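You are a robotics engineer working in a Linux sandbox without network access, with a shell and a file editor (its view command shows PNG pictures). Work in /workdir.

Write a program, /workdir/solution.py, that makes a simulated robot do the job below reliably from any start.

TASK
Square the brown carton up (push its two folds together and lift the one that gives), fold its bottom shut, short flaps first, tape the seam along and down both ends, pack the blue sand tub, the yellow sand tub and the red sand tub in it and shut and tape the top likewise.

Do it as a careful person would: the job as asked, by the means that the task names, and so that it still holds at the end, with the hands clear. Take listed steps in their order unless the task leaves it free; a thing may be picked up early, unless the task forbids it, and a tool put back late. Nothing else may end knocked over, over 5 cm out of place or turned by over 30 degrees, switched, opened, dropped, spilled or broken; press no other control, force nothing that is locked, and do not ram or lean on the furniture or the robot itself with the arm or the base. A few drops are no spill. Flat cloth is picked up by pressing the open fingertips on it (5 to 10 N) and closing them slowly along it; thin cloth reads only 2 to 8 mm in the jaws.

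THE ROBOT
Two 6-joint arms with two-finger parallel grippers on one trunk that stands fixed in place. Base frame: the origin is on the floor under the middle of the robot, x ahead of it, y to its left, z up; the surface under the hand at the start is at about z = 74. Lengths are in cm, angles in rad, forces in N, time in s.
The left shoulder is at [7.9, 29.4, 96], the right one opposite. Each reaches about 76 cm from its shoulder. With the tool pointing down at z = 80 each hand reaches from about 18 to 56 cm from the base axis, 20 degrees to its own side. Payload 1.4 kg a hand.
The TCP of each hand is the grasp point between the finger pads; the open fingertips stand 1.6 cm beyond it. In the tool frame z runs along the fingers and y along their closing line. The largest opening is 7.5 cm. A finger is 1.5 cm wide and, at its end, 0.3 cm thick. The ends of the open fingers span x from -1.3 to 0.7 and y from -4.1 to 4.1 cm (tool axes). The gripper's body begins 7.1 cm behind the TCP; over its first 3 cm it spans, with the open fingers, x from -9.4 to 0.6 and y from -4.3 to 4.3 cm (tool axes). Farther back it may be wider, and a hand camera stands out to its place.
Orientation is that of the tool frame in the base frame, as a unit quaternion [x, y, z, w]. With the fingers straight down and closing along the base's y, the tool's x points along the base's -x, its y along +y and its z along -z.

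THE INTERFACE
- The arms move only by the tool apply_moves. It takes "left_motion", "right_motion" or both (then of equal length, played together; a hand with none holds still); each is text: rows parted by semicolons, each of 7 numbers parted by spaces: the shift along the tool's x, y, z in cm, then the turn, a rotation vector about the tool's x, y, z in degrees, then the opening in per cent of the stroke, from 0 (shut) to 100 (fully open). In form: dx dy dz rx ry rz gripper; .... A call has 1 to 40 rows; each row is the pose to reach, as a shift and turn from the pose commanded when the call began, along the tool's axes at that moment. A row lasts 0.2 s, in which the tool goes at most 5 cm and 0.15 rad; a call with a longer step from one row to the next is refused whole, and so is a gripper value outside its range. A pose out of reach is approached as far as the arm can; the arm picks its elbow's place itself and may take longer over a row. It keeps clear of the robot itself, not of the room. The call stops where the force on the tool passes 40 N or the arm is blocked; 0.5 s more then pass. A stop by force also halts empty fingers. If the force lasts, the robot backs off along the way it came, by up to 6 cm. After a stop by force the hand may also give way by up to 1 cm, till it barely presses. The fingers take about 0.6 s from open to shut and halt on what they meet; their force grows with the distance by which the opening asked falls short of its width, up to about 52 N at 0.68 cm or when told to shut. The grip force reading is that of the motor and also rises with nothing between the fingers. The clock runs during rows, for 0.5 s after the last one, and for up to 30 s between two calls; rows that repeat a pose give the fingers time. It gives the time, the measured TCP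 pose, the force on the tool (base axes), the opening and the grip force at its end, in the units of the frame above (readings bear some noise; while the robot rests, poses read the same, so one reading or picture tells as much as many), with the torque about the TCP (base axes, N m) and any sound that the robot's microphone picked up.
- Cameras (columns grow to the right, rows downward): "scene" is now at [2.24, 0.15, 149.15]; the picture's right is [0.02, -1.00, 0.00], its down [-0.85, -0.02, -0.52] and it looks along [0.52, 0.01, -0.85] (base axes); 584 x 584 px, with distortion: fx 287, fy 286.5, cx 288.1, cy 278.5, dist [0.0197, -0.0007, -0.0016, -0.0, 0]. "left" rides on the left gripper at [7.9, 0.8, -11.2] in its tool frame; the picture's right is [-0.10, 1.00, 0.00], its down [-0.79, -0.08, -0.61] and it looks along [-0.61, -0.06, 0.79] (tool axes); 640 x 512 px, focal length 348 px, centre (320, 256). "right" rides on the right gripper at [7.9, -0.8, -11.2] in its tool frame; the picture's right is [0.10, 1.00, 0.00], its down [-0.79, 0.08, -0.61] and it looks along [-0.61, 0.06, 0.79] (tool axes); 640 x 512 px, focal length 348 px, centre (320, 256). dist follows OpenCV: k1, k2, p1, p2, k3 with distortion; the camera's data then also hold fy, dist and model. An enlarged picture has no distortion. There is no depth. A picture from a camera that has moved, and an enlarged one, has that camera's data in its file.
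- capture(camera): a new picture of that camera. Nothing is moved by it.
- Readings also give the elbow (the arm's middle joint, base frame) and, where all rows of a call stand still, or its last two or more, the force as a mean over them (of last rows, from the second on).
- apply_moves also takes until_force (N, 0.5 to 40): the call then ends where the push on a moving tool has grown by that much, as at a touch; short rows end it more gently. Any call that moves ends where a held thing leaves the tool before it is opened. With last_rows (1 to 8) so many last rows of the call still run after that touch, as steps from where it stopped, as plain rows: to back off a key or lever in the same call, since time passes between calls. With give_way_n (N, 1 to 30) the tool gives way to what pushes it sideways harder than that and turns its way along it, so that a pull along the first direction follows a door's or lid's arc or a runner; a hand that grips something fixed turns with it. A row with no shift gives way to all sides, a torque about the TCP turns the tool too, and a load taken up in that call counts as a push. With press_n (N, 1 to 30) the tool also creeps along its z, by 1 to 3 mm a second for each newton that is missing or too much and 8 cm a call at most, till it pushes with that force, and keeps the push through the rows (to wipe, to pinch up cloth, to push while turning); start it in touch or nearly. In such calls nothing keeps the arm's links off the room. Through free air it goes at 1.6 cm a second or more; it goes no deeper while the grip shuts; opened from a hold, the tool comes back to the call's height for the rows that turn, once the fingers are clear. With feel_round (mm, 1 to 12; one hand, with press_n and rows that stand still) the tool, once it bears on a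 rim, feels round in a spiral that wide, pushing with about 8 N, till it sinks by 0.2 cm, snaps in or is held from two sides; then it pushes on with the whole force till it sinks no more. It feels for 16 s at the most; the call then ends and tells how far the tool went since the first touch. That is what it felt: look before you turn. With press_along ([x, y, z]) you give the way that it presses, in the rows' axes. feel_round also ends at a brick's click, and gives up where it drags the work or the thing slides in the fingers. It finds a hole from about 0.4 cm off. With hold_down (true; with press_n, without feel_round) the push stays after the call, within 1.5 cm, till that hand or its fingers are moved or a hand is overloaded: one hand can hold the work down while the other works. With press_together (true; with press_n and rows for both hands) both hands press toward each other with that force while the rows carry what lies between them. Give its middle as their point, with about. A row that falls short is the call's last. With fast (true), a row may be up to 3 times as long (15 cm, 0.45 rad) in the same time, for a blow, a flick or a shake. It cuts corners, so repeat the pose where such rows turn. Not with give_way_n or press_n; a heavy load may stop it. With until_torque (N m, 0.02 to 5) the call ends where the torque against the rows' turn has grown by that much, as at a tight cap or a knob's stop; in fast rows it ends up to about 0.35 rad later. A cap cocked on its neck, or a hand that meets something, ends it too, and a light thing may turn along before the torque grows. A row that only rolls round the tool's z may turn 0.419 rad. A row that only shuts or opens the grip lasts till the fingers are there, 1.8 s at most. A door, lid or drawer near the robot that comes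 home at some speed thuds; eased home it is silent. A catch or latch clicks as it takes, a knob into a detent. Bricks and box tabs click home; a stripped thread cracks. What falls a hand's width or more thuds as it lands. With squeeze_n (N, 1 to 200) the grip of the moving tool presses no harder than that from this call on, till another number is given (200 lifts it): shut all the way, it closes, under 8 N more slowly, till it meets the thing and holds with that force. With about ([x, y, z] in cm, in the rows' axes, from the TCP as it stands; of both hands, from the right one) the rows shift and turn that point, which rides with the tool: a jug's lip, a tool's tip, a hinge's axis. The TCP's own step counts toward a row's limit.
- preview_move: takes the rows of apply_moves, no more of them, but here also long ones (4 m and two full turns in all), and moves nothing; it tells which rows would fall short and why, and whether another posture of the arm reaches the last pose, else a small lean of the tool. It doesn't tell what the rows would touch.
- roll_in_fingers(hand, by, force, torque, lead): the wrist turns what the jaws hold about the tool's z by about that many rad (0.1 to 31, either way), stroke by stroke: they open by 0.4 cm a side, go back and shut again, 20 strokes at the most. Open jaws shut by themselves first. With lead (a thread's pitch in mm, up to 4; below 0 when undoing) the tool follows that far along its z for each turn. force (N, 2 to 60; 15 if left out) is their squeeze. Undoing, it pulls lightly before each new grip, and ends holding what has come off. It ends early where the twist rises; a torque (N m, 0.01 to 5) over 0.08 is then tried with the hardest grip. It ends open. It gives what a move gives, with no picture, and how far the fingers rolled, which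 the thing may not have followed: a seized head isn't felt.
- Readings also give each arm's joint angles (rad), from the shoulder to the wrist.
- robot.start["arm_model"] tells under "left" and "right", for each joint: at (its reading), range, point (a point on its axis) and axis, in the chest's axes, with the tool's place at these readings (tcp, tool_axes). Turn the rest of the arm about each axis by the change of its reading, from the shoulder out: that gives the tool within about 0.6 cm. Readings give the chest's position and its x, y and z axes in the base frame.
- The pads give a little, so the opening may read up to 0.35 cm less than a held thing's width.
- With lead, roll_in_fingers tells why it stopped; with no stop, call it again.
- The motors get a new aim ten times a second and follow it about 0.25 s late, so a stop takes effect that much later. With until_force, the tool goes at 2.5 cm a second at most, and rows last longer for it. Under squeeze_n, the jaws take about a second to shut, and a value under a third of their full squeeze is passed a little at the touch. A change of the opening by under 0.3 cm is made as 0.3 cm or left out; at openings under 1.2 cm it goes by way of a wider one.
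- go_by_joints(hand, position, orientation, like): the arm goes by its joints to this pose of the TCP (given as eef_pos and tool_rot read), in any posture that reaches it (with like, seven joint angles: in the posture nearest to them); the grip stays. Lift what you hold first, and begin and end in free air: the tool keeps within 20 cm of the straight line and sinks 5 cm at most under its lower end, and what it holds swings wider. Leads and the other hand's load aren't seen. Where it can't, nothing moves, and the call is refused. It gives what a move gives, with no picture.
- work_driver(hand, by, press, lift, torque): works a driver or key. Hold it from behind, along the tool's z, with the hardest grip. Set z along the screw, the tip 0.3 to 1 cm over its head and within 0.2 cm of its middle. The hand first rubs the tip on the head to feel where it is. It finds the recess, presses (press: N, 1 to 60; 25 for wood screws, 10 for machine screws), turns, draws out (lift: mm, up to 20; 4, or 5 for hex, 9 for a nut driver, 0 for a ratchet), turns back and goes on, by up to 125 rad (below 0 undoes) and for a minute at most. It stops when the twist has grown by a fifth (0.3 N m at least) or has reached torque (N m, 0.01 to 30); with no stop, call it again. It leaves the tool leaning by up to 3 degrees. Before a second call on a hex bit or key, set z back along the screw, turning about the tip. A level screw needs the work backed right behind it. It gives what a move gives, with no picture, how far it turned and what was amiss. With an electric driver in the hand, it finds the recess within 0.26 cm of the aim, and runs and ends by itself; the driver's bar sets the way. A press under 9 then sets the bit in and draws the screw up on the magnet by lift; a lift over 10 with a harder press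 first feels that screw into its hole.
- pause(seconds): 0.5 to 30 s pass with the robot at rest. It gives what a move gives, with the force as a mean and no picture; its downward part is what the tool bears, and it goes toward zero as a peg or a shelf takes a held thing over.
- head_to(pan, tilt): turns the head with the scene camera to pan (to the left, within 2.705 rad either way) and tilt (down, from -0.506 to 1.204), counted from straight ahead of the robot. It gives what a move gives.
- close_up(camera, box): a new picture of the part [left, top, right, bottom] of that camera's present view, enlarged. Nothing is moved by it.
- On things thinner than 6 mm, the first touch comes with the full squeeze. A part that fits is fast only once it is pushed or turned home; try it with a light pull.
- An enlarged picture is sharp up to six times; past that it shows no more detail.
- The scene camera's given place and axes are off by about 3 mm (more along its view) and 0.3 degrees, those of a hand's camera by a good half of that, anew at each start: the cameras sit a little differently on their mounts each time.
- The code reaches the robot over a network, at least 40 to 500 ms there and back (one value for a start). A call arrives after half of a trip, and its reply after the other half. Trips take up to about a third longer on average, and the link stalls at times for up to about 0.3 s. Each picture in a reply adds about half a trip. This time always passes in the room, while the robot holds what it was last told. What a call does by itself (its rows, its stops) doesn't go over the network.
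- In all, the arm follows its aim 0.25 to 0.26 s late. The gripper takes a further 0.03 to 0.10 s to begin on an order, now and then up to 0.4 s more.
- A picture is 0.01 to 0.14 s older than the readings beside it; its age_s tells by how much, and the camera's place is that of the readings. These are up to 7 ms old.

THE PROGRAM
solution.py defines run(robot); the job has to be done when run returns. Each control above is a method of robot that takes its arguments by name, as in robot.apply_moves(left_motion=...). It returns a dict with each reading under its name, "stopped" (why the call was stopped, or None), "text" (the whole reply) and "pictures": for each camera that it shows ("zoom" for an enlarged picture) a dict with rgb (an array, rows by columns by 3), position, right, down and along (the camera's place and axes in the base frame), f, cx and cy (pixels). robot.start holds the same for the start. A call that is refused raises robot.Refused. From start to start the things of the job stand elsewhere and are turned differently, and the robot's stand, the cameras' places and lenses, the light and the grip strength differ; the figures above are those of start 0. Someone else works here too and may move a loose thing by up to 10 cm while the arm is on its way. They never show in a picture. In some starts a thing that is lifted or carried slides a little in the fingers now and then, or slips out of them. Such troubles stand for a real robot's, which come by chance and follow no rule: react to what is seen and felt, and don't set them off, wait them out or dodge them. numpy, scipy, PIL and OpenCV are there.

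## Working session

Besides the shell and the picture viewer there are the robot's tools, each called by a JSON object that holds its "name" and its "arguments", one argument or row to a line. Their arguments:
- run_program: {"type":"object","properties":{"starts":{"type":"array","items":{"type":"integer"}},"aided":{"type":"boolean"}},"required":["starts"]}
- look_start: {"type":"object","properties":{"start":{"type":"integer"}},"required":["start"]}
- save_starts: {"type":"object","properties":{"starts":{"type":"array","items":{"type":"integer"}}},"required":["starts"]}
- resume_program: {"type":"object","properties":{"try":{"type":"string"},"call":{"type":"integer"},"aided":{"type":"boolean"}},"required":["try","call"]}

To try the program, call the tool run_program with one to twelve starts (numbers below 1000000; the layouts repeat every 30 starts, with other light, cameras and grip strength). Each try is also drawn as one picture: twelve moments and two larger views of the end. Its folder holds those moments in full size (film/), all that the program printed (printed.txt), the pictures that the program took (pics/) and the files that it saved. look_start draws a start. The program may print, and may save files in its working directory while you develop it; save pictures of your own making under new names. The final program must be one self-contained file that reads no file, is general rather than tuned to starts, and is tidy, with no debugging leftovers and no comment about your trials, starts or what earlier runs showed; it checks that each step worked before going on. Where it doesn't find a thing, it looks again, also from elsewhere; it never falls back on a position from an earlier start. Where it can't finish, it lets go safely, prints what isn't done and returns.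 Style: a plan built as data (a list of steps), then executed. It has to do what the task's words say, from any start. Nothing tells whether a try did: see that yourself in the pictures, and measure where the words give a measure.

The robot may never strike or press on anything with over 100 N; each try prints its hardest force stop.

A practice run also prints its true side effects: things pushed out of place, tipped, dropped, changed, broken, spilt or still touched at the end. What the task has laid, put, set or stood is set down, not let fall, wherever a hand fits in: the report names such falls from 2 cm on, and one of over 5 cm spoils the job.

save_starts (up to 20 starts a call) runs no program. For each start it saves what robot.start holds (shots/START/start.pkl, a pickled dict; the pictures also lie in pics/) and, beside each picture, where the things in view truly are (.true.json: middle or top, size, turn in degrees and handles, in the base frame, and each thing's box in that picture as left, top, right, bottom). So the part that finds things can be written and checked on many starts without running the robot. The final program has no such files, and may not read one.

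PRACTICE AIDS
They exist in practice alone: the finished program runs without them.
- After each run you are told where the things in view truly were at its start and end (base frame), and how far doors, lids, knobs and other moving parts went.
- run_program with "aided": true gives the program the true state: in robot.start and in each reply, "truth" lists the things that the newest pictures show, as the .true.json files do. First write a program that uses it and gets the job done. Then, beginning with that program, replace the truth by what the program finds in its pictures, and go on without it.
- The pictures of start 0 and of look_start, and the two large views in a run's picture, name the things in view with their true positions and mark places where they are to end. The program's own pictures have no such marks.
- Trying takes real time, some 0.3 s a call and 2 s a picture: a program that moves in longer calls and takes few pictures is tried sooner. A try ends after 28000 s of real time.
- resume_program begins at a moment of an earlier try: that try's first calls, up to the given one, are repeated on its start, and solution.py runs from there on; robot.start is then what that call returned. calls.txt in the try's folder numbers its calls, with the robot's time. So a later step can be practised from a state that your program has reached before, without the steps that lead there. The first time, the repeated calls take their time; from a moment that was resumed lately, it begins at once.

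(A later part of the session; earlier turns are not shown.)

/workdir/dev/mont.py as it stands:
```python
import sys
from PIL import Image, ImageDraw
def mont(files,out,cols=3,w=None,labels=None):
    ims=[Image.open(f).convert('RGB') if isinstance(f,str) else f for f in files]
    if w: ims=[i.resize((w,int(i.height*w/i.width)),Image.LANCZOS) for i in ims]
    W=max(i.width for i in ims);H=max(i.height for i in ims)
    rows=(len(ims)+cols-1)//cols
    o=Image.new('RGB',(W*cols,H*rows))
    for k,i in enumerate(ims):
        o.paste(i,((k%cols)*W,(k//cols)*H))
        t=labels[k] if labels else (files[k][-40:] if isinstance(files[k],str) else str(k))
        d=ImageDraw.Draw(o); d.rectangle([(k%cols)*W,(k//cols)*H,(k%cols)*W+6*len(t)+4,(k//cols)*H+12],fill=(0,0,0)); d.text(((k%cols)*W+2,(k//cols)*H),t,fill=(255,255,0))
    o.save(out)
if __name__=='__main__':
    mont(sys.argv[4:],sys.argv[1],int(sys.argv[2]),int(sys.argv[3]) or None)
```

```bash
cd /workdir && ls runs/118_start197/pics | grep png | head -110 | tr '\n' ' ' | fold -w 200; echo; head -190 runs/118_start197/calls.txt | awk '{printf "%s:%s:%s ", $1,$2,substr($4,1,5)}' | fold -w 220; echo; cat src/d_carton.py | sed -n 1,330p
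```

```text
000_left.png 000_right.png 000_scene.png 007_scene.png 008_scene.png 009_scene.png 010_scene.png 011_scene.png 012_zoom.png 013_scene.png 014_scene.png 015_scene.png 016_scene.png 017_zoom.png 021_zoo
m.png 025_zoom.png 029_zoom.png 032_zoom.png 036_zoom.png 039_zoom.png 043_zoom.png 047_zoom.png 050_scene.png 051_zoom.png 054_zoom.png 061_zoom.png 071_zoom.png 074_zoom.png 078_zoom.png 082_zoom.pn
g 086_zoom.png 089_zoom.png 093_zoom.png 096_zoom.png 099_scene.png 100_zoom.png 102_zoom.png 109_zoom.png 115_scene.png 116_zoom.png 120_zoom.png 133_scene.png 134_zoom.png 135_scene.png 136_zoom.png
 140_zoom.png 162_scene.png 163_zoom.png 164_scene.png 165_zoom.png 166_scene.png 167_zoom.png 168_scene.png 169_zoom.png 173_zoom.png 198_scene.png 199_zoom.png 200_scene.png 201_zoom.png 204_zoom.pn
g 216_scene.png 217_zoom.png 218_scene.png 219_zoom.png 222_zoom.png 244_scene.png 245_zoom.png 246_scene.png 247_zoom.png 250_zoom.png 262_scene.png 263_zoom.png 264_scene.png 265_zoom.png 268_zoom.p
ng 290_scene.png 291_zoom.png 292_scene.png 293_zoom.png 295_zoom.png 303_scene.png 304_zoom.png 305_scene.png 306_zoom.png 308_zoom.png 319_scene.png 320_zoom.png 321_scene.png 322_zoom.png 325_zoom.
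png 348_scene.png 349_zoom.png 350_scene.png 351_zoom.png 353_zoom.png 360_scene.png 361_zoom.png 362_scene.png 363_zoom.png 365_zoom.png 372_scene.png 373_zoom.png 374_scene.png 375_zoom.png 377_righ
t.png 388_scene.png 389_zoom.png 390_scene.png 391_zoom.png 392_scene.png 
1:3.0:apply 2:3.8:go_by 3:8.9:apply 4:9.7:go_by 5:11.0:head_ 6:11.0:captu 7:11.1:captu 8:11.2:captu 9:11.3:captu 10:11.4:captu 11:11.5:close 12:11.8:captu 13:12.1:captu 14:12.2:captu 15:12.3:captu 16:12.4:close 17:20.9:a
pply 18:22.1:pause 19:22.1:close 20:25.6:apply 21:26.6:pause 22:26.7:close 23:30.9:apply 24:31.9:pause 25:32.0:close 26:34.2:apply 27:35.3:pause 28:35.3:close 29:38.2:apply 30:39.2:pause 31:39.3:close 32:40.9:apply 33:42
.0:pause 34:42.0:close 35:45.9:apply 36:46.9:pause 37:47.0:close 38:51.4:apply 39:52.5:pause 40:52.5:close 41:59.8:apply 42:59.9:captu 43:60.0:close 44:67.3:apply 45:67.3:close 46:71.4:apply 47:75.4:apply 48:77.2:apply 4
9:81.6:apply 50:81.6:close 51:85.5:apply 52:89.5:apply 53:91.4:apply 54:98.1:apply 55:103.1:apply 56:104.1:pause 57:104.2:close 58:107.8:apply 59:108.9:pause 60:108.9:close 61:112.6:apply 62:113.6:pause 63:113.7:close 64
:119.7:apply 65:120.8:pause 66:120.8:close 67:125.1:apply 68:126.1:pause 69:126.2:close 70:129.8:apply 71:130.9:pause 72:130.9:close 73:134.2:apply 74:135.3:pause 75:135.4:close 76:139.8:apply 77:140.9:pause 78:140.9:clo
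se 79:146.8:apply 80:146.9:captu 81:147.0:close 82:152.0:apply 83:152.1:close 84:156.1:apply 85:160.3:apply 86:162.1:apply 87:165.1:apply 88:165.1:close 89:169.2:apply 90:173.8:apply 91:175.6:apply 92:179.9:apply 93:180.
0:captu 94:180.1:close 95:187.7:apply 96:191.7:apply 97:191.8:close 98:195.3:apply 99:196.5:apply 100:197.6:apply 101:198.8:apply 102:200.0:apply 103:200.9:apply 104:201.7:apply 105:203.7:apply 106:210.3:apply 107:214.7:
apply 108:214.8:captu 109:214.9:close 110:215.4:captu 111:215.5:close 112:223.2:apply 113:229.6:apply 114:229.7:close 115:231.3:apply 116:234.0:apply 117:235.4:apply 118:238.2:apply 119:239.8:apply 120:240.5:apply 121:24
1.3:apply 122:242.0:apply 123:242.9:apply 124:243.9:apply 125:245.5:apply 126:246.5:apply 127:247.5:apply 128:248.7:apply 129:249.7:apply 130:250.6:apply 131:251.6:apply 132:259.4:apply 133:265.4:apply 134:265.5:captu 13
5:265.6:close 136:266.6:captu 137:266.7:close 138:267.2:captu 139:267.4:close 140:267.9:captu 141:268.0:close 142:276.1:apply 143:282.3:apply 144:282.4:close 145:284.0:apply 146:286.7:apply 147:288.1:apply 148:290.9:appl
y 149:292.3:apply 150:293.0:apply 151:293.8:apply 152:294.8:apply 153:295.6:apply 154:296.4:apply 155:297.5:apply 156:299.3:apply 157:300.9:apply 158:302.8:apply 159:304.0:apply 160:305.0:apply 161:305.9:apply 162:306.9:
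apply 163:307.9:apply 164:308.9:apply 165:316.7:apply 166:322.3:apply 167:322.4:captu 168:322.5:close 169:323.6:captu 170:323.7:close 171:331.2:apply 172:336.2:apply 173:336.3:close 174:339.8:apply 175:341.0:apply 176:34
1.8:apply 177:342.7:apply 178:343.5:apply 179:344.3:apply 180:345.0:apply 181:347.0:apply 182:353.6:apply 183:357.8:apply 184:357.9:captu 185:358.0:close 186:358.6:captu 187:358.7:close 188:366.6:apply 189:372.5:apply 19
0:372.6:close 


# ---------------------------------------------------------------- squaring and standing the carton

def lies_in_place(job, place, distance, angle):
    box = see_box(job)
    return norm((box.centre - place.centre)[:2]) < distance and abs(box.yaw - place.yaw) < angle


def flat_is_in_place(job):
    return job.stance != FLAT or lies_in_place(job, job.flat, 2.2, 6)


# Tilts and rolls at which a finger bears with its rough end or back, not with its smooth edge.
GRIPPING_LEANS = ((25, 0), (33, 0), (45, -85), (52, -80), (56, -70))


def slide_flat(job):
    """Press a fingertip of each hand on the flat carton, and draw it to the place where it is squared."""
    if flat_is_in_place(job):
        return
    rig, flat = job.rig, job.box
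    rig.left.point = rig.right.point = TIP
    grips = {hand: (on_flat(job, flat, hand) - flat.centre) @ turn(Z, flat.yaw) for hand in HANDS}
    leans = {}

    def place(hand, share):
        centre, yaw = (a + share * (b - a) for a, b in zip(flat, job.flat))
        return centre + turn(Z, yaw) @ grips[hand]

    def tip(hand, share, above=0.0, push=0.0, drag=0.0):
        at, onward = place(hand, share), place(hand, share + 0.1) - place(hand, share - 0.1)
        R = lean(heading(at - rig.arms[hand].points[0]), *leans[hand])
        return Way(at + above * Z, R, 0, drag * onward / max(norm(onward), 0.4) - push * Z)

    for hand, arm in rig.arms.items():
        for leans[hand] in GRIPPING_LEANS:
            if arm.ease([tip(hand, share, above) for share in (0, 1) for above in (0, 4)]) > 0.18:
                break
        log('   lean', hand, leans[hand], arm.ease([tip(hand, share, above) for share in (0, 1) for above in (0, 4)]))  #DEV
        rig.travel(arm, tip(hand, 0, 4))
    confirm_box(job)
    rig.move(**{hand: [tip(hand, 0), tip(hand, 0, 0, 7)] for hand in HANDS}, step=0.5)
    rig.follow(only=X + Y, **{hand: [tip(hand, share, 0, 7, 1.5) for share in (0.2, 0.4, 0.6, 0.8, 1, 1)] for hand in HANDS})
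    rig.move(**{hand: [Way(arm.at(), force=NO_PUSH), Way(arm.at() + 4 * Z)] for hand, arm in rig.arms.items()})
    job.expect(box=job.flat)
    park(job)


def pin_flat(job, place, s, n):
    """Slide the left fingertips onto the rim by which the lower layer juts out, and press that down."""
    rig, arm = job.rig, job.rig.left
    place = level(place, rig.feel(arm, place + 0.7 * Z) + 0.3)
    rig.follow(only=Z, left=[Way(place + ahead * n, force=NO_PUSH) for ahead in (0, 0, 0.6, 1.2, 1.8, 2.4)])
    rig.move(left=Way(place + 3.2 * n - 1.2 * Z), step=0.5)
    landing = arm.at()
    if (landing - place)[2] > 0.7:
        raise Trouble('the left finger has missed the rim of the lower layer')
    rig.move(left=Way(landing, force=1.5 * n - 2.7 * s - 10 * Z))
    log('   PIN', f1(landing - place), f1(arm.at() - landing))  #DEV
    if (arm.at() - landing)[2] < -1.1:
        raise Trouble('the left finger slipped off the flat carton')


def square(job):
    """Hold the flat carton down, push its right fold toward the left one and lift it.

    The creases spring back, so the walls are taken well past upright.
    """
    rig, flat = job.rig, see_box(job)
    middle, s, n = level(flat.centre, TABLE), flat.s, flat.n
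    R_left = turn(s, -38) @ lean(flat.yaw - 180, 25)
    R_right = turn(n, 40) @ turn(s, -27) @ lean(flat.yaw - 90)
    rig.left.point, rig.right.point = TIP_EDGE, vec(0, -3.75, 1.6)
    pin, fold = middle - 1.5 * s - 14.5 * n, middle - 27.2 * s - 1.5 * n
    rig.travel(rig.left, Way(pin + 6 * Z, R_left, 0))
    rig.travel(rig.right, Way(fold + 6 * Z, R_right, 100))
    confirm_box(job)
    rig.move(left=Way(pin + Z), right=Way(fold + Z), step=2)
    fold = level(fold, rig.feel(rig.right, fold + 0.7 * Z))
    rig.move(right=Way(fold - 0.3 * Z, force=NO_PUSH))
    pin_flat(job, pin, s, n)
    rig.move(right=Way(fold + 1.7 * s + 0.2 * Z, force=4 * s), step=0.7)
    angles()  #DEV
    if (rig.right.at() - rig.right.goal()) @ s > 1.2:
        raise Trouble('the flat carton slid from under the left finger')
    hinge = middle - HALF_LENGTH * s + 0.5 * Z - 1.5 * n
    rig.right.point = vec(0, -3.75, 1.2)

    def arc(angle, radius, push):
        out = sin(angle) * Z - cos(angle) * s
        R = R_right @ turn(Y, 15 * np.clip((angle - 70) / 50, 0, 1))
        return Way(hinge + radius * out, R, force=-push * out * max(0, 1 - angle / 90))

    rig.move(right=[arc(a, 14.5, 4) for a in range(5, 91, 5)] + [arc(a, 13.5, 4) for a in range(95, 138, 6)], step=1.5)
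    angles()  #DEV
    rig.wait(6)
    rig.move(right=[arc(a, 13.5, 0) for a in range(130, 65, -10)])
    rig.move(left=[Way(force=NO_PUSH), Way(pin - 2.5 * n + 7 * Z)], right=Way(rig.right.goal() + 4 * Z - 4 * s))
    job.expect(LYING, Box(middle + n, flat.yaw))
    park(job)


def is_square(job):
    see_box(job, (FLAT, LYING))
    return job.stance == LYING and abs(job.carton[3] - 90) < 14


def pinch_board(job, arm):
    job.rig.move(**{arm.name: Way(grip=0)}, hold=2)
    if not 0.05 < arm.width < 0.7:
        raise Trouble('the %s hand has missed the flap' % arm.name)


def stand(job, stance):
    """Pinch the upper flap of the lying carton and tumble it onto its far end."""
    if job.stance == stance:
        return
    rig, arm, box, bench = job.rig, job.rig.right, see_box(job), job.bench
    foot = FLAP + 0.15 if stance == BOTTOM_UP else BOARD
    hinge = box.centre - HALF_HEIGHT * box.n + (HALF_WIDTH + BOARD / 2) * Z
    arm.point = TCP

    def pinch(hinge, tilt, yaw):
        R = lean(yaw - 90, tilt, 90)
        return Way(hinge - 5.5 * R[:, 2] - 5 * toward(yaw), R)

    def tumbled(angle, short=2.0, above=-0.3):
        lever = (HALF_WIDTH + SIDE + BOARD / 2) * Z - (2 * HALF_HEIGHT + foot) * bench.n
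        return bench.centre - (SIDE + short) * bench.n + above * Z + turn(bench.s, angle) @ lever

    take = pinch(hinge, 60, box.yaw)
    before = hinge - 6 * box.n - 5 * box.s + Z
    rig.travel(arm, Way(before - 3.5 * box.n + 3 * Z, take.R, 100))
    confirm_box(job)
    rig.move(right=[Way(before), take], step=2)
    pinch_board(job, arm)
    rig.move(right=[pinch(hinge + 6 * Z, 60, box.yaw), pinch(tumbled(55, 2, 3), 20, bench.yaw)], step=2)
    rig.move(right=[pinch(tumbled(a), tilt, bench.yaw) for a, tilt in ((55, 20), (65, 20), (75, 20), (83, 22), (90, 25))]
             + [pinch(tumbled(90, 0, 0), 25, bench.yaw)], step=1.5)
    rig.move(right=Way(grip=60), hold=1)
    rig.move(right=Way(arm.goal() - 6 * arm.aim[1][:, 2]))
    job.expect(stance, bench)
    park(job, 'right')


def is_standing(job, stance):
    see_box(job, (stance, LYING if stance == BOTTOM_UP else LYING_TAPED))
    return job.stance == stance


# ---------------------------------------------------------------- folding the flaps

def on_flap(box, inward, angle, radius, off):
    """A point on the flap that folds toward inward: so far from its crease, and so far off its outer face."""
    long = abs(inward @ box.n) > 0.5
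    crease = box.rim - (HALF_WIDTH + BOARD / 2) * inward if long else box.rim - BOARD * Z - (HALF_LENGTH + BOARD / 2) * inward
    return crease + radius * (sin(angle) * inward + cos(angle) * Z) + off * (sin(angle) * Z - cos(angle) * inward)


def folding_push(inward, angle, radius, stiffness, lag=0):
    """The push that a crease of this stiffness (N m / rad) takes; it yields from about 52 degrees on."""
    size = stiffness * math.radians(np.clip(angle, 0, 52)) / radius * 100
    return size * (cos(angle - lag) * inward - sin(angle - lag) * Z)


def pinch_long_flap(box, flap, along, tilt, angle, radius, grip, force):
    """The left hand's place on the near or the far long flap."""
    side = 1 if flap == FAR else -1
    R = turn(box.s, -side * angle) @ lean(box.yaw - 180, tilt)
    return Way(on_flap(box, -side * box.n, angle, radius, 0) + along * box.s, R, grip, force)


def spread(job):
    """Bend both long flaps outward, so that the short ones can pass between them."""
    rig, box = job.rig, see_box(job)
    s, n = box.s, box.n
    rig.left.point, rig.right.point = TCP, TIP
    farthest = [on_flap(box, -n, *pose, -0.6) + 4.5 * s for pose in ((20, 10.5), (-35, 6))]
    R_right = max((lean(azimuth, tilt) for tilt in (38, 44) for azimuth in (55, 48, 41)),
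                  key=lambda R: rig.right.ease([Way(place, R) for place in farthest]))

    def pinch(angle, radius=6.0, grip=0, stiffness=0.0):
        return pinch_long_flap(box, NEAR, 6.5, 55, angle, radius, grip, folding_push(-n, -angle, radius, stiffness))

    def tip(angle, radius=6.0, stiffness=0.0):
        return Way(on_flap(box, -n, angle, radius, -0.6) + 4.5 * s, R_right, 0, folding_push(n, -angle, radius, stiffness))

    rig.travel(rig.left, pinch(-10, 12, 50))
    confirm_box(job)
    rig.move(left=[pinch(0, 9, 50), pinch(0, 6, 50)], step=2)
    pinch_board(job, rig.left)
    rig.travel(rig.right, tip(20, 10.5))
    rig.move(right=tip(22, 6.5), step=2.5)
    sweep = range(10, -36, -5)
    rig.move(left=[pinch(min(0, a), stiffness=0.45) for a in sweep], right=[tip(a, stiffness=0.5) for a in sweep], step=1, hold=6)
    angles()  #DEV
    rig.move(left=[pinch(-20), pinch(-8), pinch(-8)], right=[tip(-20), tip(20), tip(20, 10.5)], step=2)
    rig.move(left=[pinch(-8, 6, 50), pinch(-8, 6, 50), pinch(-10, 11, 50)], step=2)
    job.expect(flaps=(-11, -8, *job.flaps[LEFT:]))
    park(job)


def is_spread(job):
    see_box(job, scan=(NEAR, FAR))
    return job.flaps[:LEFT].max() < 3


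def fold_short_flaps(job):
    """Push both short flaps in at once, well past shut or down to the tubs, so that they stay down."""
    rig, box = job.rig, see_box(job)
    deepest = 150 if job.stance == BOTTOM_UP else 120
    inward = dict(left=-box.s, right=box.s)
    rig.left.point = rig.right.point = TIP

    def tip(hand, extra, angle, radius, stiffness):
        first, last = dict(left=(lean(box.yaw - 155, 42 + extra), lean(box.yaw - 135, 40 + extra / 3)),
                           right=(lean(55 - extra, 40), lean(box.yaw - 45, 28 + extra / 2)))[hand]
        R = blend(first, last, np.clip((angle - 50) / 60, 0, 1))
        return Way(on_flap(box, inward[hand], angle, radius, 0.8), R, 0, folding_push(inward[hand], angle, radius, stiffness, 12))

    def tips(*poses):
        return {hand: [tip(hand, extras[hand], *pose) for pose in poses] for hand in HANDS}

    farthest = ((-35, 7.5, 0), (10, 7, 0), (50, 6, 0), (80, 8, 0), (110, 8, 0))
    extras = {hand: max(range(0, 21, 4), key=lambda extra: arm.ease([tip(hand, extra, *pose) for pose in farthest]))
              for hand, arm in rig.arms.items()}
    log('   extras', extras)  #DEV
    for hand, (way,) in tips((-35, 7.5, 0)).items():
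        rig.travel(rig.arms[hand], way)
    confirm_box(job)
    rig.move(**tips((-20, 6.6, 0)))
    rig.follow(**tips(*[(a, 6.0, 0.4) for a in range(0, deepest + 1, 10)]))
    angles()  #DEV
    rig.wait(10)
    rig.move(**tips((110, 6.2, 0.2), (85, 6.2, 0), (30, 7, 0), (-35, 7.5, 0)))
    job.expect(flaps=(*job.flaps[:LEFT], 82, 82))
    park(job)


def short_flaps_are_folded(job):
    see_box(job, scan=(LEFT, RIGHT))
    return job.flaps[LEFT:].min() > 62


def tuck_short_flaps(job, box, pinch):
    """Hold both short flaps down with the open right hand, while the left one draws the near flap over them."""
    rig, s, n = job.rig, box.s, box.n
    R = lean(box.yaw, 26, 90)
    rig.right.point = TIP + 3.9 * np.sign(R[:, 1] @ s) * Y
    spot = box.rim + 5.2 * s - 1.6 * n - 1.2 * Z
    above = Way(spot + 14 * Z - 5 * s + 2 * n, turn(s, -20) @ R, 100)
    between = Way(spot + 7 * Z - 2 * s + 0.5 * n, turn(s, -4) @ R)
    rig.travel(rig.right, above)
    rig.move(right=[between, Way(spot + 3.5 * Z, R), Way(spot, force=-5 * Z)], step=1.5)
    angles()  #DEV
    rig.move(left=pinch(34, 0, 2), swing=0.06)
    angles()  #DEV
    rig.move(right=[Way(spot + 3 * Z, force=NO_PUSH), between, above], step=2)


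def fold_long_flap(job, flap):
    """Pinch a long flap by its left end, and keep it folded till its crease has set.

    The second flap is held nearer to its crease, so that the fingers pass the edge of the first.
    """
    rig, arm, box = job.rig, job.rig.left, see_box(job)
    along, radius = (9.5, 4.8) if job.flaps[NEAR + FAR - flap] > 20 else (9.0, 6.2)

    def pinch(angle, grip=0, push=0.0, back=0.0):
        way = pinch_long_flap(box, flap, along, 76, angle, radius, grip, -push * Z)
        return way._replace(p=way.p - back * way.R[:, 2])

    first = max(-5, job.flaps[flap])
    arm.point = TCP
    rig.travel(arm, pinch(first, 55, 0, 7))
    confirm_box(job)
    rig.move(left=pinch(first, 55), step=2)
    pinch_board(job, arm)
    if job.stance == UPRIGHT and job.flaps[:LEFT].max() < 20:
        tuck_short_flaps(job, box, pinch)
        first = 34
    rig.move(left=[pinch(angle, 0, 5) for angle in (0, 15, 30, 45, 60, 75, 84) if angle > first], swing=0.06)
    rig.wait(8)
    angles()  #DEV
    rig.move(left=[pinch(60, 0, 3), pinch(50), pinch(50, 40), pinch(50, 40), pinch(50, 40, 0, 7)], step=2)
    job.flaps[flap] = 46
    job.expect(flaps=(*job.flaps[:LEFT], 88, 88))
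    park(job)


def long_flap_is_folded(job, flap):
    see_box(job, scan=(NEAR, FAR))
    return job.flaps[flap] > 33


# ---------------------------------------------------------------- turning the carton

TAPING_YAW = 131


def carry(job, route, axes):
    """Squeeze the carton's end walls between the two shut hands and take it along a route.

    The route yields the middle between the hands, the yaw and the hands' pitch; axes gives both tools' axes for these two.
    """
    rig, squeeze = job.rig, 5
    rig.left.point = rig.right.point = TIP
    walls = [END + 0.2, END + 0.2]

    def hands(middle, yaw, pitch, gap=0.0, push=0.0, back=0.0):
        return [Way(middle + (wall + gap) * out - back * R[:, 2], R, 0, -push * out)
                for wall, out, R in zip(walls, (toward(yaw), -toward(yaw)), axes(yaw, pitch))]

    def go(*poses, **pace):
        rig.move(*map(list, zip(*poses)), **pace)

    def away(middle, yaw, pitch):
        return hands(middle, yaw, pitch, 2.5, 0, 5)

    pose = next(route)
    for arm, way in zip(rig.arms.values(), away(*pose)):
        rig.travel(arm, way)
    confirm_box(job)
    go(hands(*pose, 2.5), hands(*pose), hands(*pose, 0, squeeze), step=1.5, hold=2)
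    walls[:] = [(arm.at() - pose[0]) @ toward(pose[1]) * side for arm, side in zip(rig.arms.values(), (1, -1))]
    log('   WALLS', np.round(walls, 1))  #DEV
    if abs(sum(walls) - 2 * END) > 3.5:
        raise Trouble('the hands have missed the end walls')
    go(hands(*pose, 0, squeeze))
```

View /workdir/runs/118_start197/film.png

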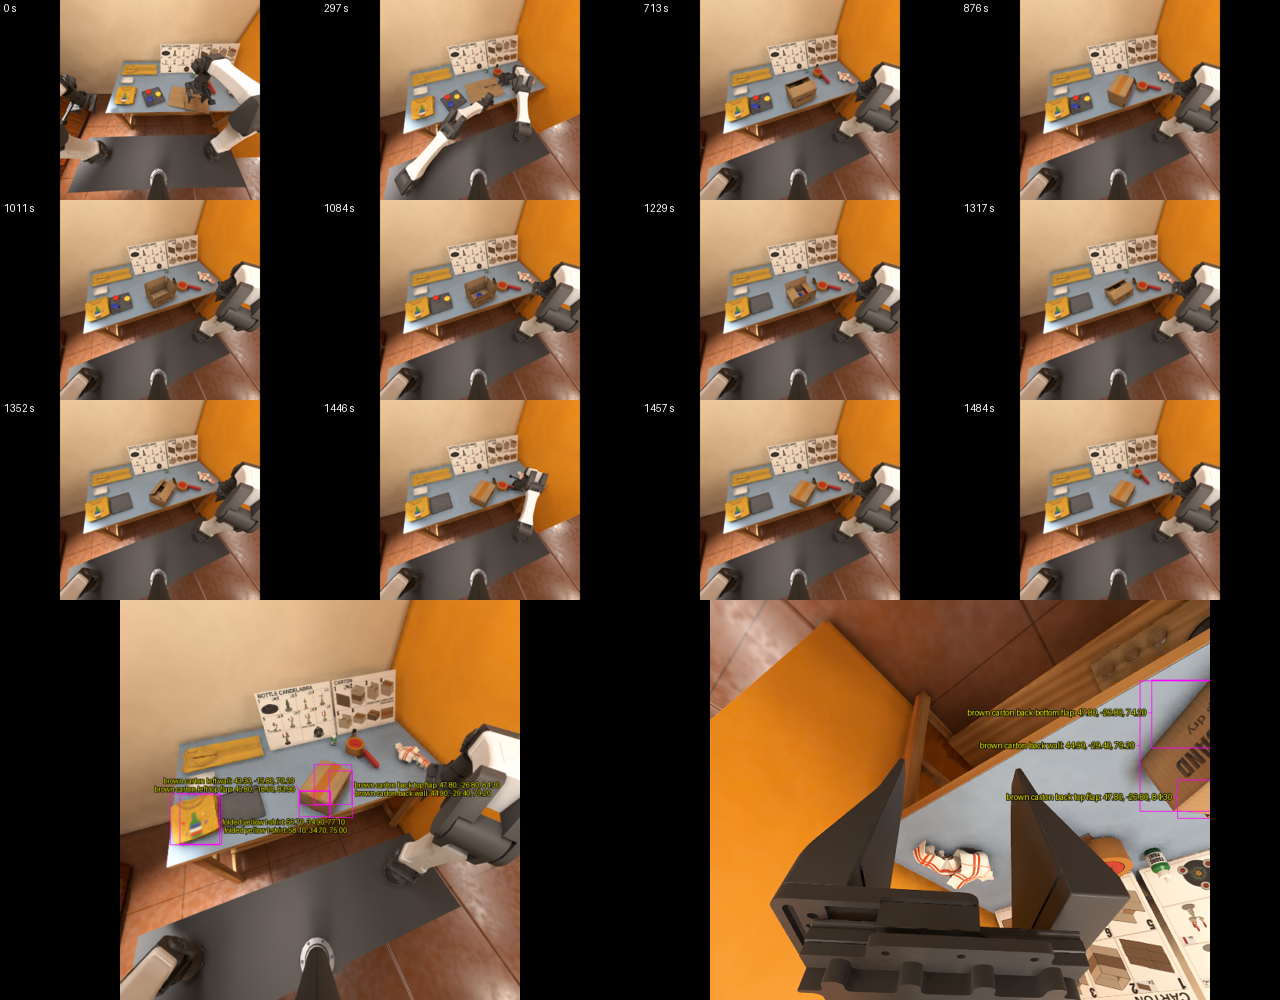

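```bash
cd /workdir && P=runs/118_start197/pics && ./py dev/mont.py tmp/m.png 4 450 $P/100_zoom.png $P/102_zoom.png $P/116_zoom.png $P/120_zoom.png $P/134_zoom.png $P/140_zoom.png $P/163_zoom.png $P/169_zoom.png $P/173_zoom.png $P/199_zoom.png $P/204_zoom.png $P/217_zoom.png; sed -n 1,200p src/f_plan.py
```

```text
# ---------------------------------------------------------------- the plan

Step = namedtuple('Step', 'name action check details back', defaults=(None, (), 0))
Step.__doc__ = 'Action and check take the job and the details; a step that fails is tried again from so many steps back.'
ATTEMPTS = 4


def closing(end):
    return [
        Step('spread the long %s flaps' % end, spread, is_spread),
        Step('fold the short %s flaps' % end, fold_short_flaps, short_flaps_are_folded, back=1),
        Step('fold the near %s flap' % end, fold_long_flap, long_flap_is_folded, (NEAR,)),
        Step('fold the far %s flap' % end, fold_long_flap, long_flap_is_folded, (FAR,)),
        Step('lay the gun ready for the %s' % end, move_gun, gun_lies_at, ('gun_rest',)),
        Step('turn the carton for taping its %s' % end, swivel, is_turned, ('taping',)),
        Step('tape the %s' % end, tape, is_taped, back=2),
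        Step('leave the gun clear of the %s' % end, move_gun, gun_lies_at, ('gun_rest',)),
    ]


PLAN = [
    Step('find the things', survey),
    *[Step('calibrate the %s arm' % hand, calibrate, None, (hand,)) for hand in HANDS],
    Step('slide the flat carton into reach', slide_flat, flat_is_in_place),
    Step('square the carton', square, is_square, back=1),
    Step('stand the carton bottom up', stand, is_standing, (BOTTOM_UP,)),
    *closing('bottom'),
    Step('turn the carton back', swivel, is_turned, ('bench',)),
    Step('lay the carton down', lay_down, is_laid_down, back=1),
    Step('stand the carton upright', stand, is_standing, (UPRIGHT,)),
    closing('top')[0],
    *[Step('pack the %s tub' % colour, pack, is_packed, (colour,)) for colour in COLOURS],
    *closing('top')[1:],
    Step('put the gun back', move_gun, gun_lies_at, ('gun_home',)),
]


def back_off(job, arm, push):
    """Let go of any flap, and draw the hand back against its last push and out of the work."""
    def go(*ways):
        job.rig.move(**{arm.name: list(ways)}, step=1.3)

    def clearance():
        return min(block.gap(arm.balls(arm.q)).min() for block in job.rig.blocks.values())

    if arm.width < 1.2:
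        arm.release()
    away = Z if arm.put_back else unit(0.8 * Z - arm.aim[1][:, 2])
    if 0.05 < arm.width < 0.7:
        away = -arm.aim[1][:, 2]
        go(Way(arm.at(), None, 40, NO_PUSH), Way(), Way(), Way())
    elif push.any():
        go(Way(arm.at() - 0.35 * push, force=NO_PUSH))
    elif not arm.put_back and arm.grip < 1 < arm.width:
        go(Way(grip=100), Way(), Way(), Way())
    for _ in range(8):
        if clearance() > (0.5 if arm.put_back else 2):
            break
        go(Way(arm.goal() + 2.5 * away))


def recover(job):
    """Stop both pushes at once, draw the hands back, set down what they hold and park them, as far as each can be done."""
    if job.box:
        job.expect(flaps=(*np.minimum(job.flaps[:LEFT], 50), *job.flaps[LEFT:]))
    arms = job.rig.arms.values()
    moves = [partial(job.rig.move, **{arm.name: Way(arm.at(), force=NO_PUSH) for arm in arms})]
    moves += [partial(back_off, job, arm, arm.last_push) for arm in arms]
    moves += [move for arm in arms for move in (lambda arm=arm: arm.put_back and arm.put_back(), partial(park, job, arm.name))]
    for move in moves:
        try:
            move()
        except Trouble as trouble:
            print('While recovering:', trouble)
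            log('   RECOVER', trouble)  #DEV


def attempt(job, step):
    """Do a step and check it. A step that was cut short may have had its effect all the same."""
    done = True
    job.rig.left.slack = job.rig.right.slack = SLACK
    try:
        step.action(job, *step.details)
    except Trouble as trouble:
        print('Trouble with "%s": %s.' % (step.name, trouble))
        dev_trouble(trouble)  #DEV
        recover(job)
        done = False
    try:
        return step.check(job, *step.details) if step.check else done
    except Trouble as trouble:
        print('Cannot check "%s": %s.' % (step.name, trouble))
        dev_trouble(trouble)  #DEV
        return False


def run(robot):
    job = Job(robot)
    failures = [0] * len(PLAN)
    k = 0
    k = resume(job)  #DEV
    while k < len(PLAN):
        log('==', k, PLAN[k].name)  #DEV
        if attempt(job, PLAN[k]):
            if mark(job, k): return  #DEV
            k += 1
            continue
        failures[k] += 1
        log('FAILED', k, PLAN[k].name)  #DEV
        if DEV_ONCE and sum(failures) >= DEV_ONCE: return  #DEV
        if failures[k] == ATTEMPTS:
            recover(job)
            print('Not done: %s.' % '; '.join(step.name for step in PLAN[k:]))
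            return
        k -= PLAN[k].back
    print('The carton is packed and taped.')
```

View /workdir/tmp/m.png

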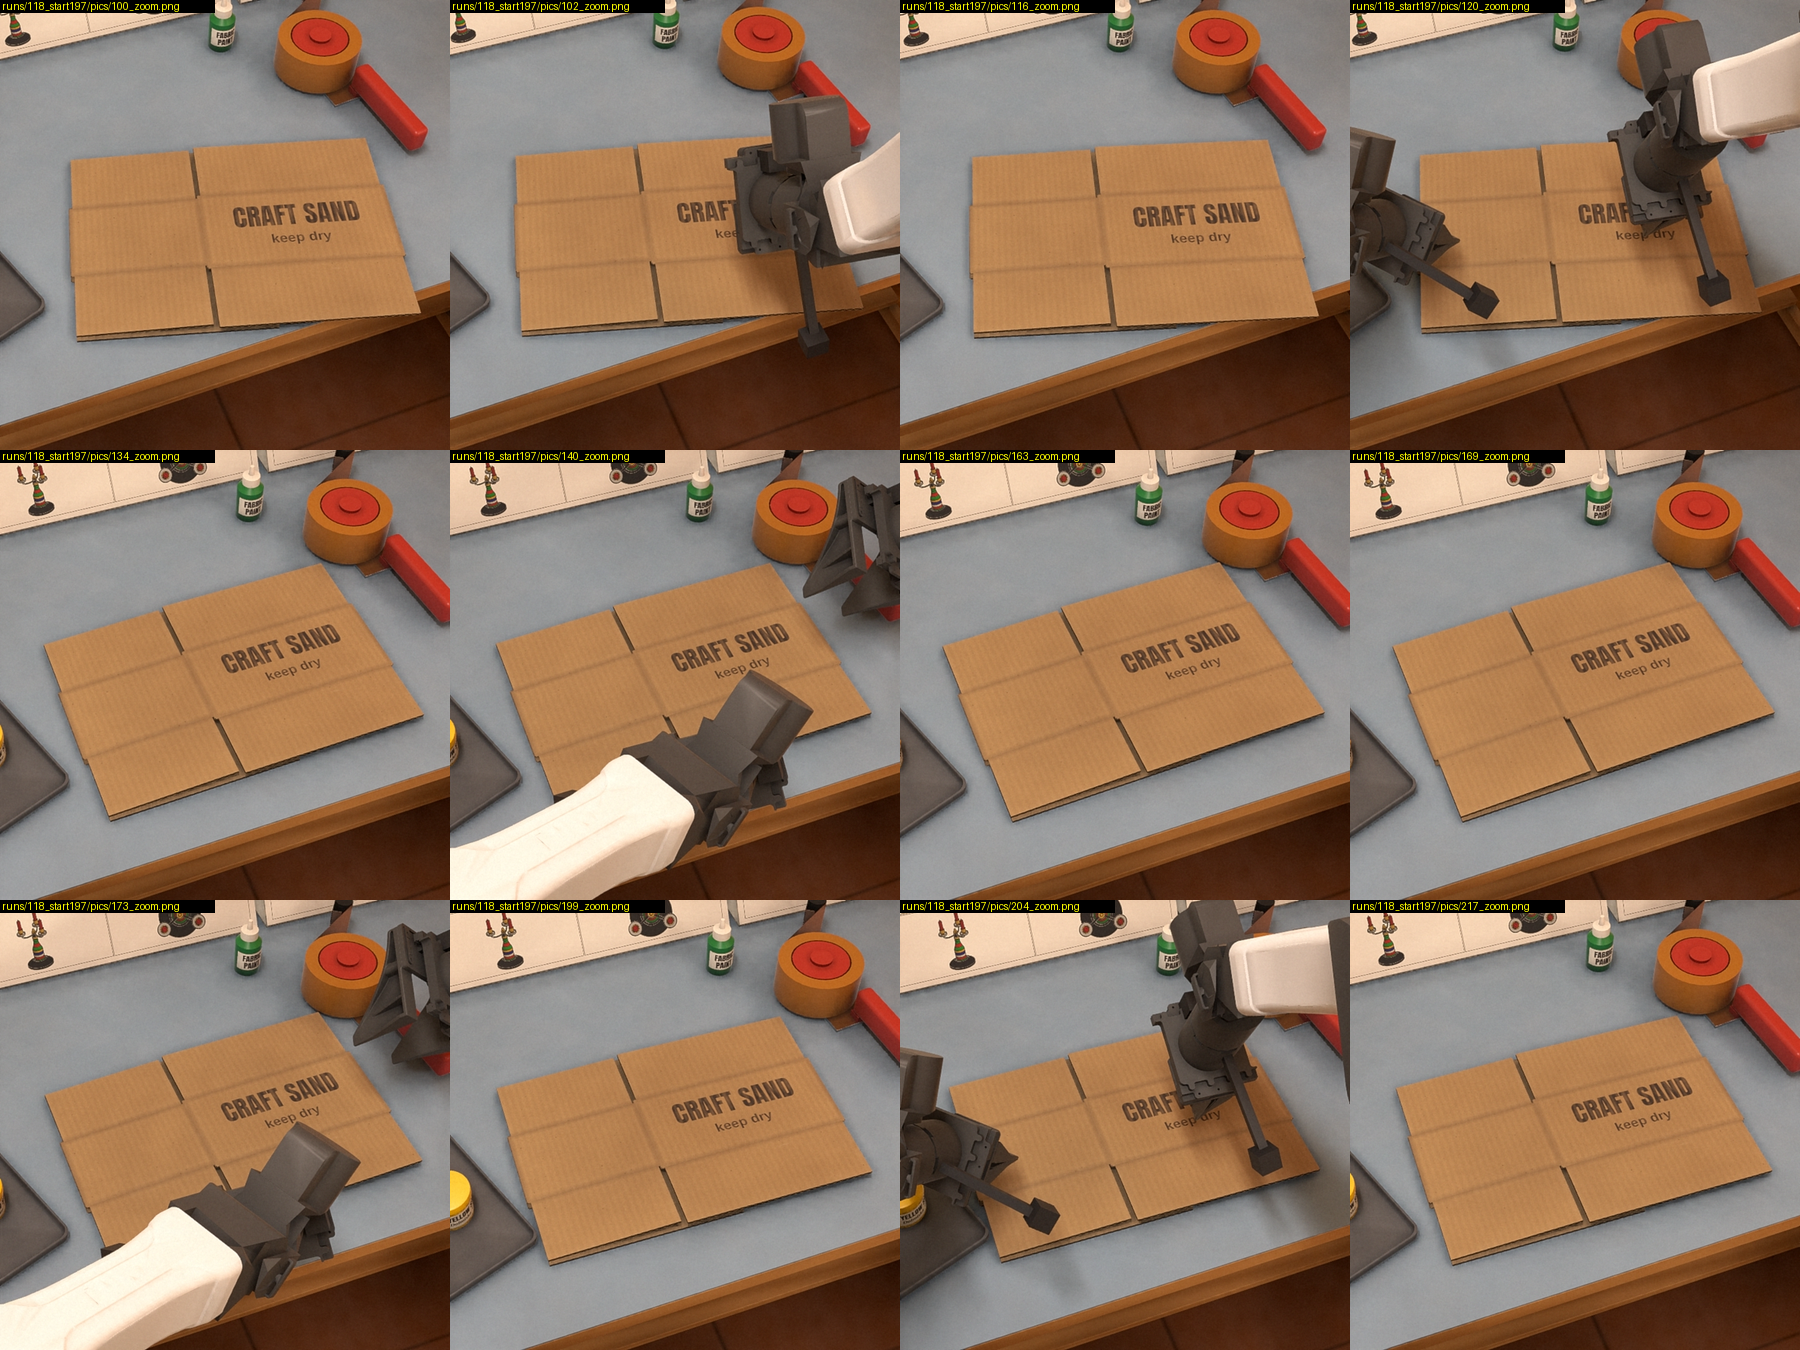

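```bash
cd /workdir && P=runs/118_start197/pics && ./py - <<'E'
from PIL import Image, ImageDraw
P='runs/118_start197/pics/'
fs=['133_scene','162_scene','198_scene','216_scene','244_scene','262_scene','290_scene','303_scene']
out=Image.new('RGB',(1800,1240))
for k,f in enumerate(fs):
    im=Image.open(P+f+'.png').convert('RGB').crop((60,215,400,355)).resize((900,310),Image.LANCZOS) if 0 else Image.open(P+f+'.png').convert('RGB').crop((50,230,410,354+0)).resize((900,310),Image.LANCZOS)
    ImageDraw.Draw(im).text((3,3),f,fill=(255,0,0))
    out.paste(im,(900*(k%2),310*(k//2)))
out.save('tmp/m.png')
E
sed -n 190,290p runs/118_start197/calls.txt | awk '{printf "%s:%s:%s ", $1,$2,substr($4,1,5)}' | fold -w 220
```

```text
190:372.6:close 191:374.1:apply 192:376.8:apply 193:378.2:apply 194:381.0:apply 195:382.4:apply 196:383.1:apply 197:383.9:apply 198:384.7:apply 199:385.4:apply 200:386.2:apply 201:387.4:apply 202:389.1:apply 203:390.8:ap
ply 204:398.0:apply 205:404.6:pause 206:406.5:apply 207:409.1:apply 208:416.9:apply 209:421.3:apply 210:421.4:captu 211:421.5:close 212:422.5:captu 213:422.6:close 214:429.0:apply 215:435.0:apply 216:435.1:close 217:438.
4:apply 218:439.8:apply 219:441.2:apply 220:442.6:apply 221:443.9:apply 222:445.3:apply 223:446.1:apply 224:447.9:apply 225:454.5:apply 226:458.7:apply 227:458.7:captu 228:458.9:close 229:459.5:captu 230:459.6:close 231:
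467.7:apply 232:473.9:apply 233:474.0:close 234:475.7:apply 235:478.5:apply 236:479.9:apply 237:482.6:apply 238:484.0:apply 239:484.8:apply 240:485.5:apply 241:486.3:apply 242:487.1:apply 243:487.8:apply 244:489.2:apply 
245:491.1:apply 246:492.6:apply 247:499.8:apply 248:506.4:pause 249:508.4:apply 250:510.9:apply 251:520.0:apply 252:524.5:apply 253:524.6:captu 254:524.7:close 255:525.8:captu 256:525.9:close 257:531.2:apply 258:531.2:cl
ose 259:533.1:apply 260:534.7:apply 261:537.2:apply 262:541.0:apply 263:543.1:apply 264:544.1:apply 265:548.5:apply 266:548.6:captu 267:548.7:close 268:549.8:captu 269:549.9:close 270:557.0:apply 271:557.1:close 272:558.
8:apply 273:560.2:apply 274:566.0:apply 275:567.0:apply 276:571.0:apply 277:573.6:apply 278:575.5:apply 279:582.4:apply 280:587.6:apply 281:587.6:captu 282:587.7:close 283:588.4:captu 284:588.5:close 285:594.8:apply 286:
600.8:apply 287:600.8:close 288:601.9:apply 289:603.1:apply 290:604.1:apply 
```

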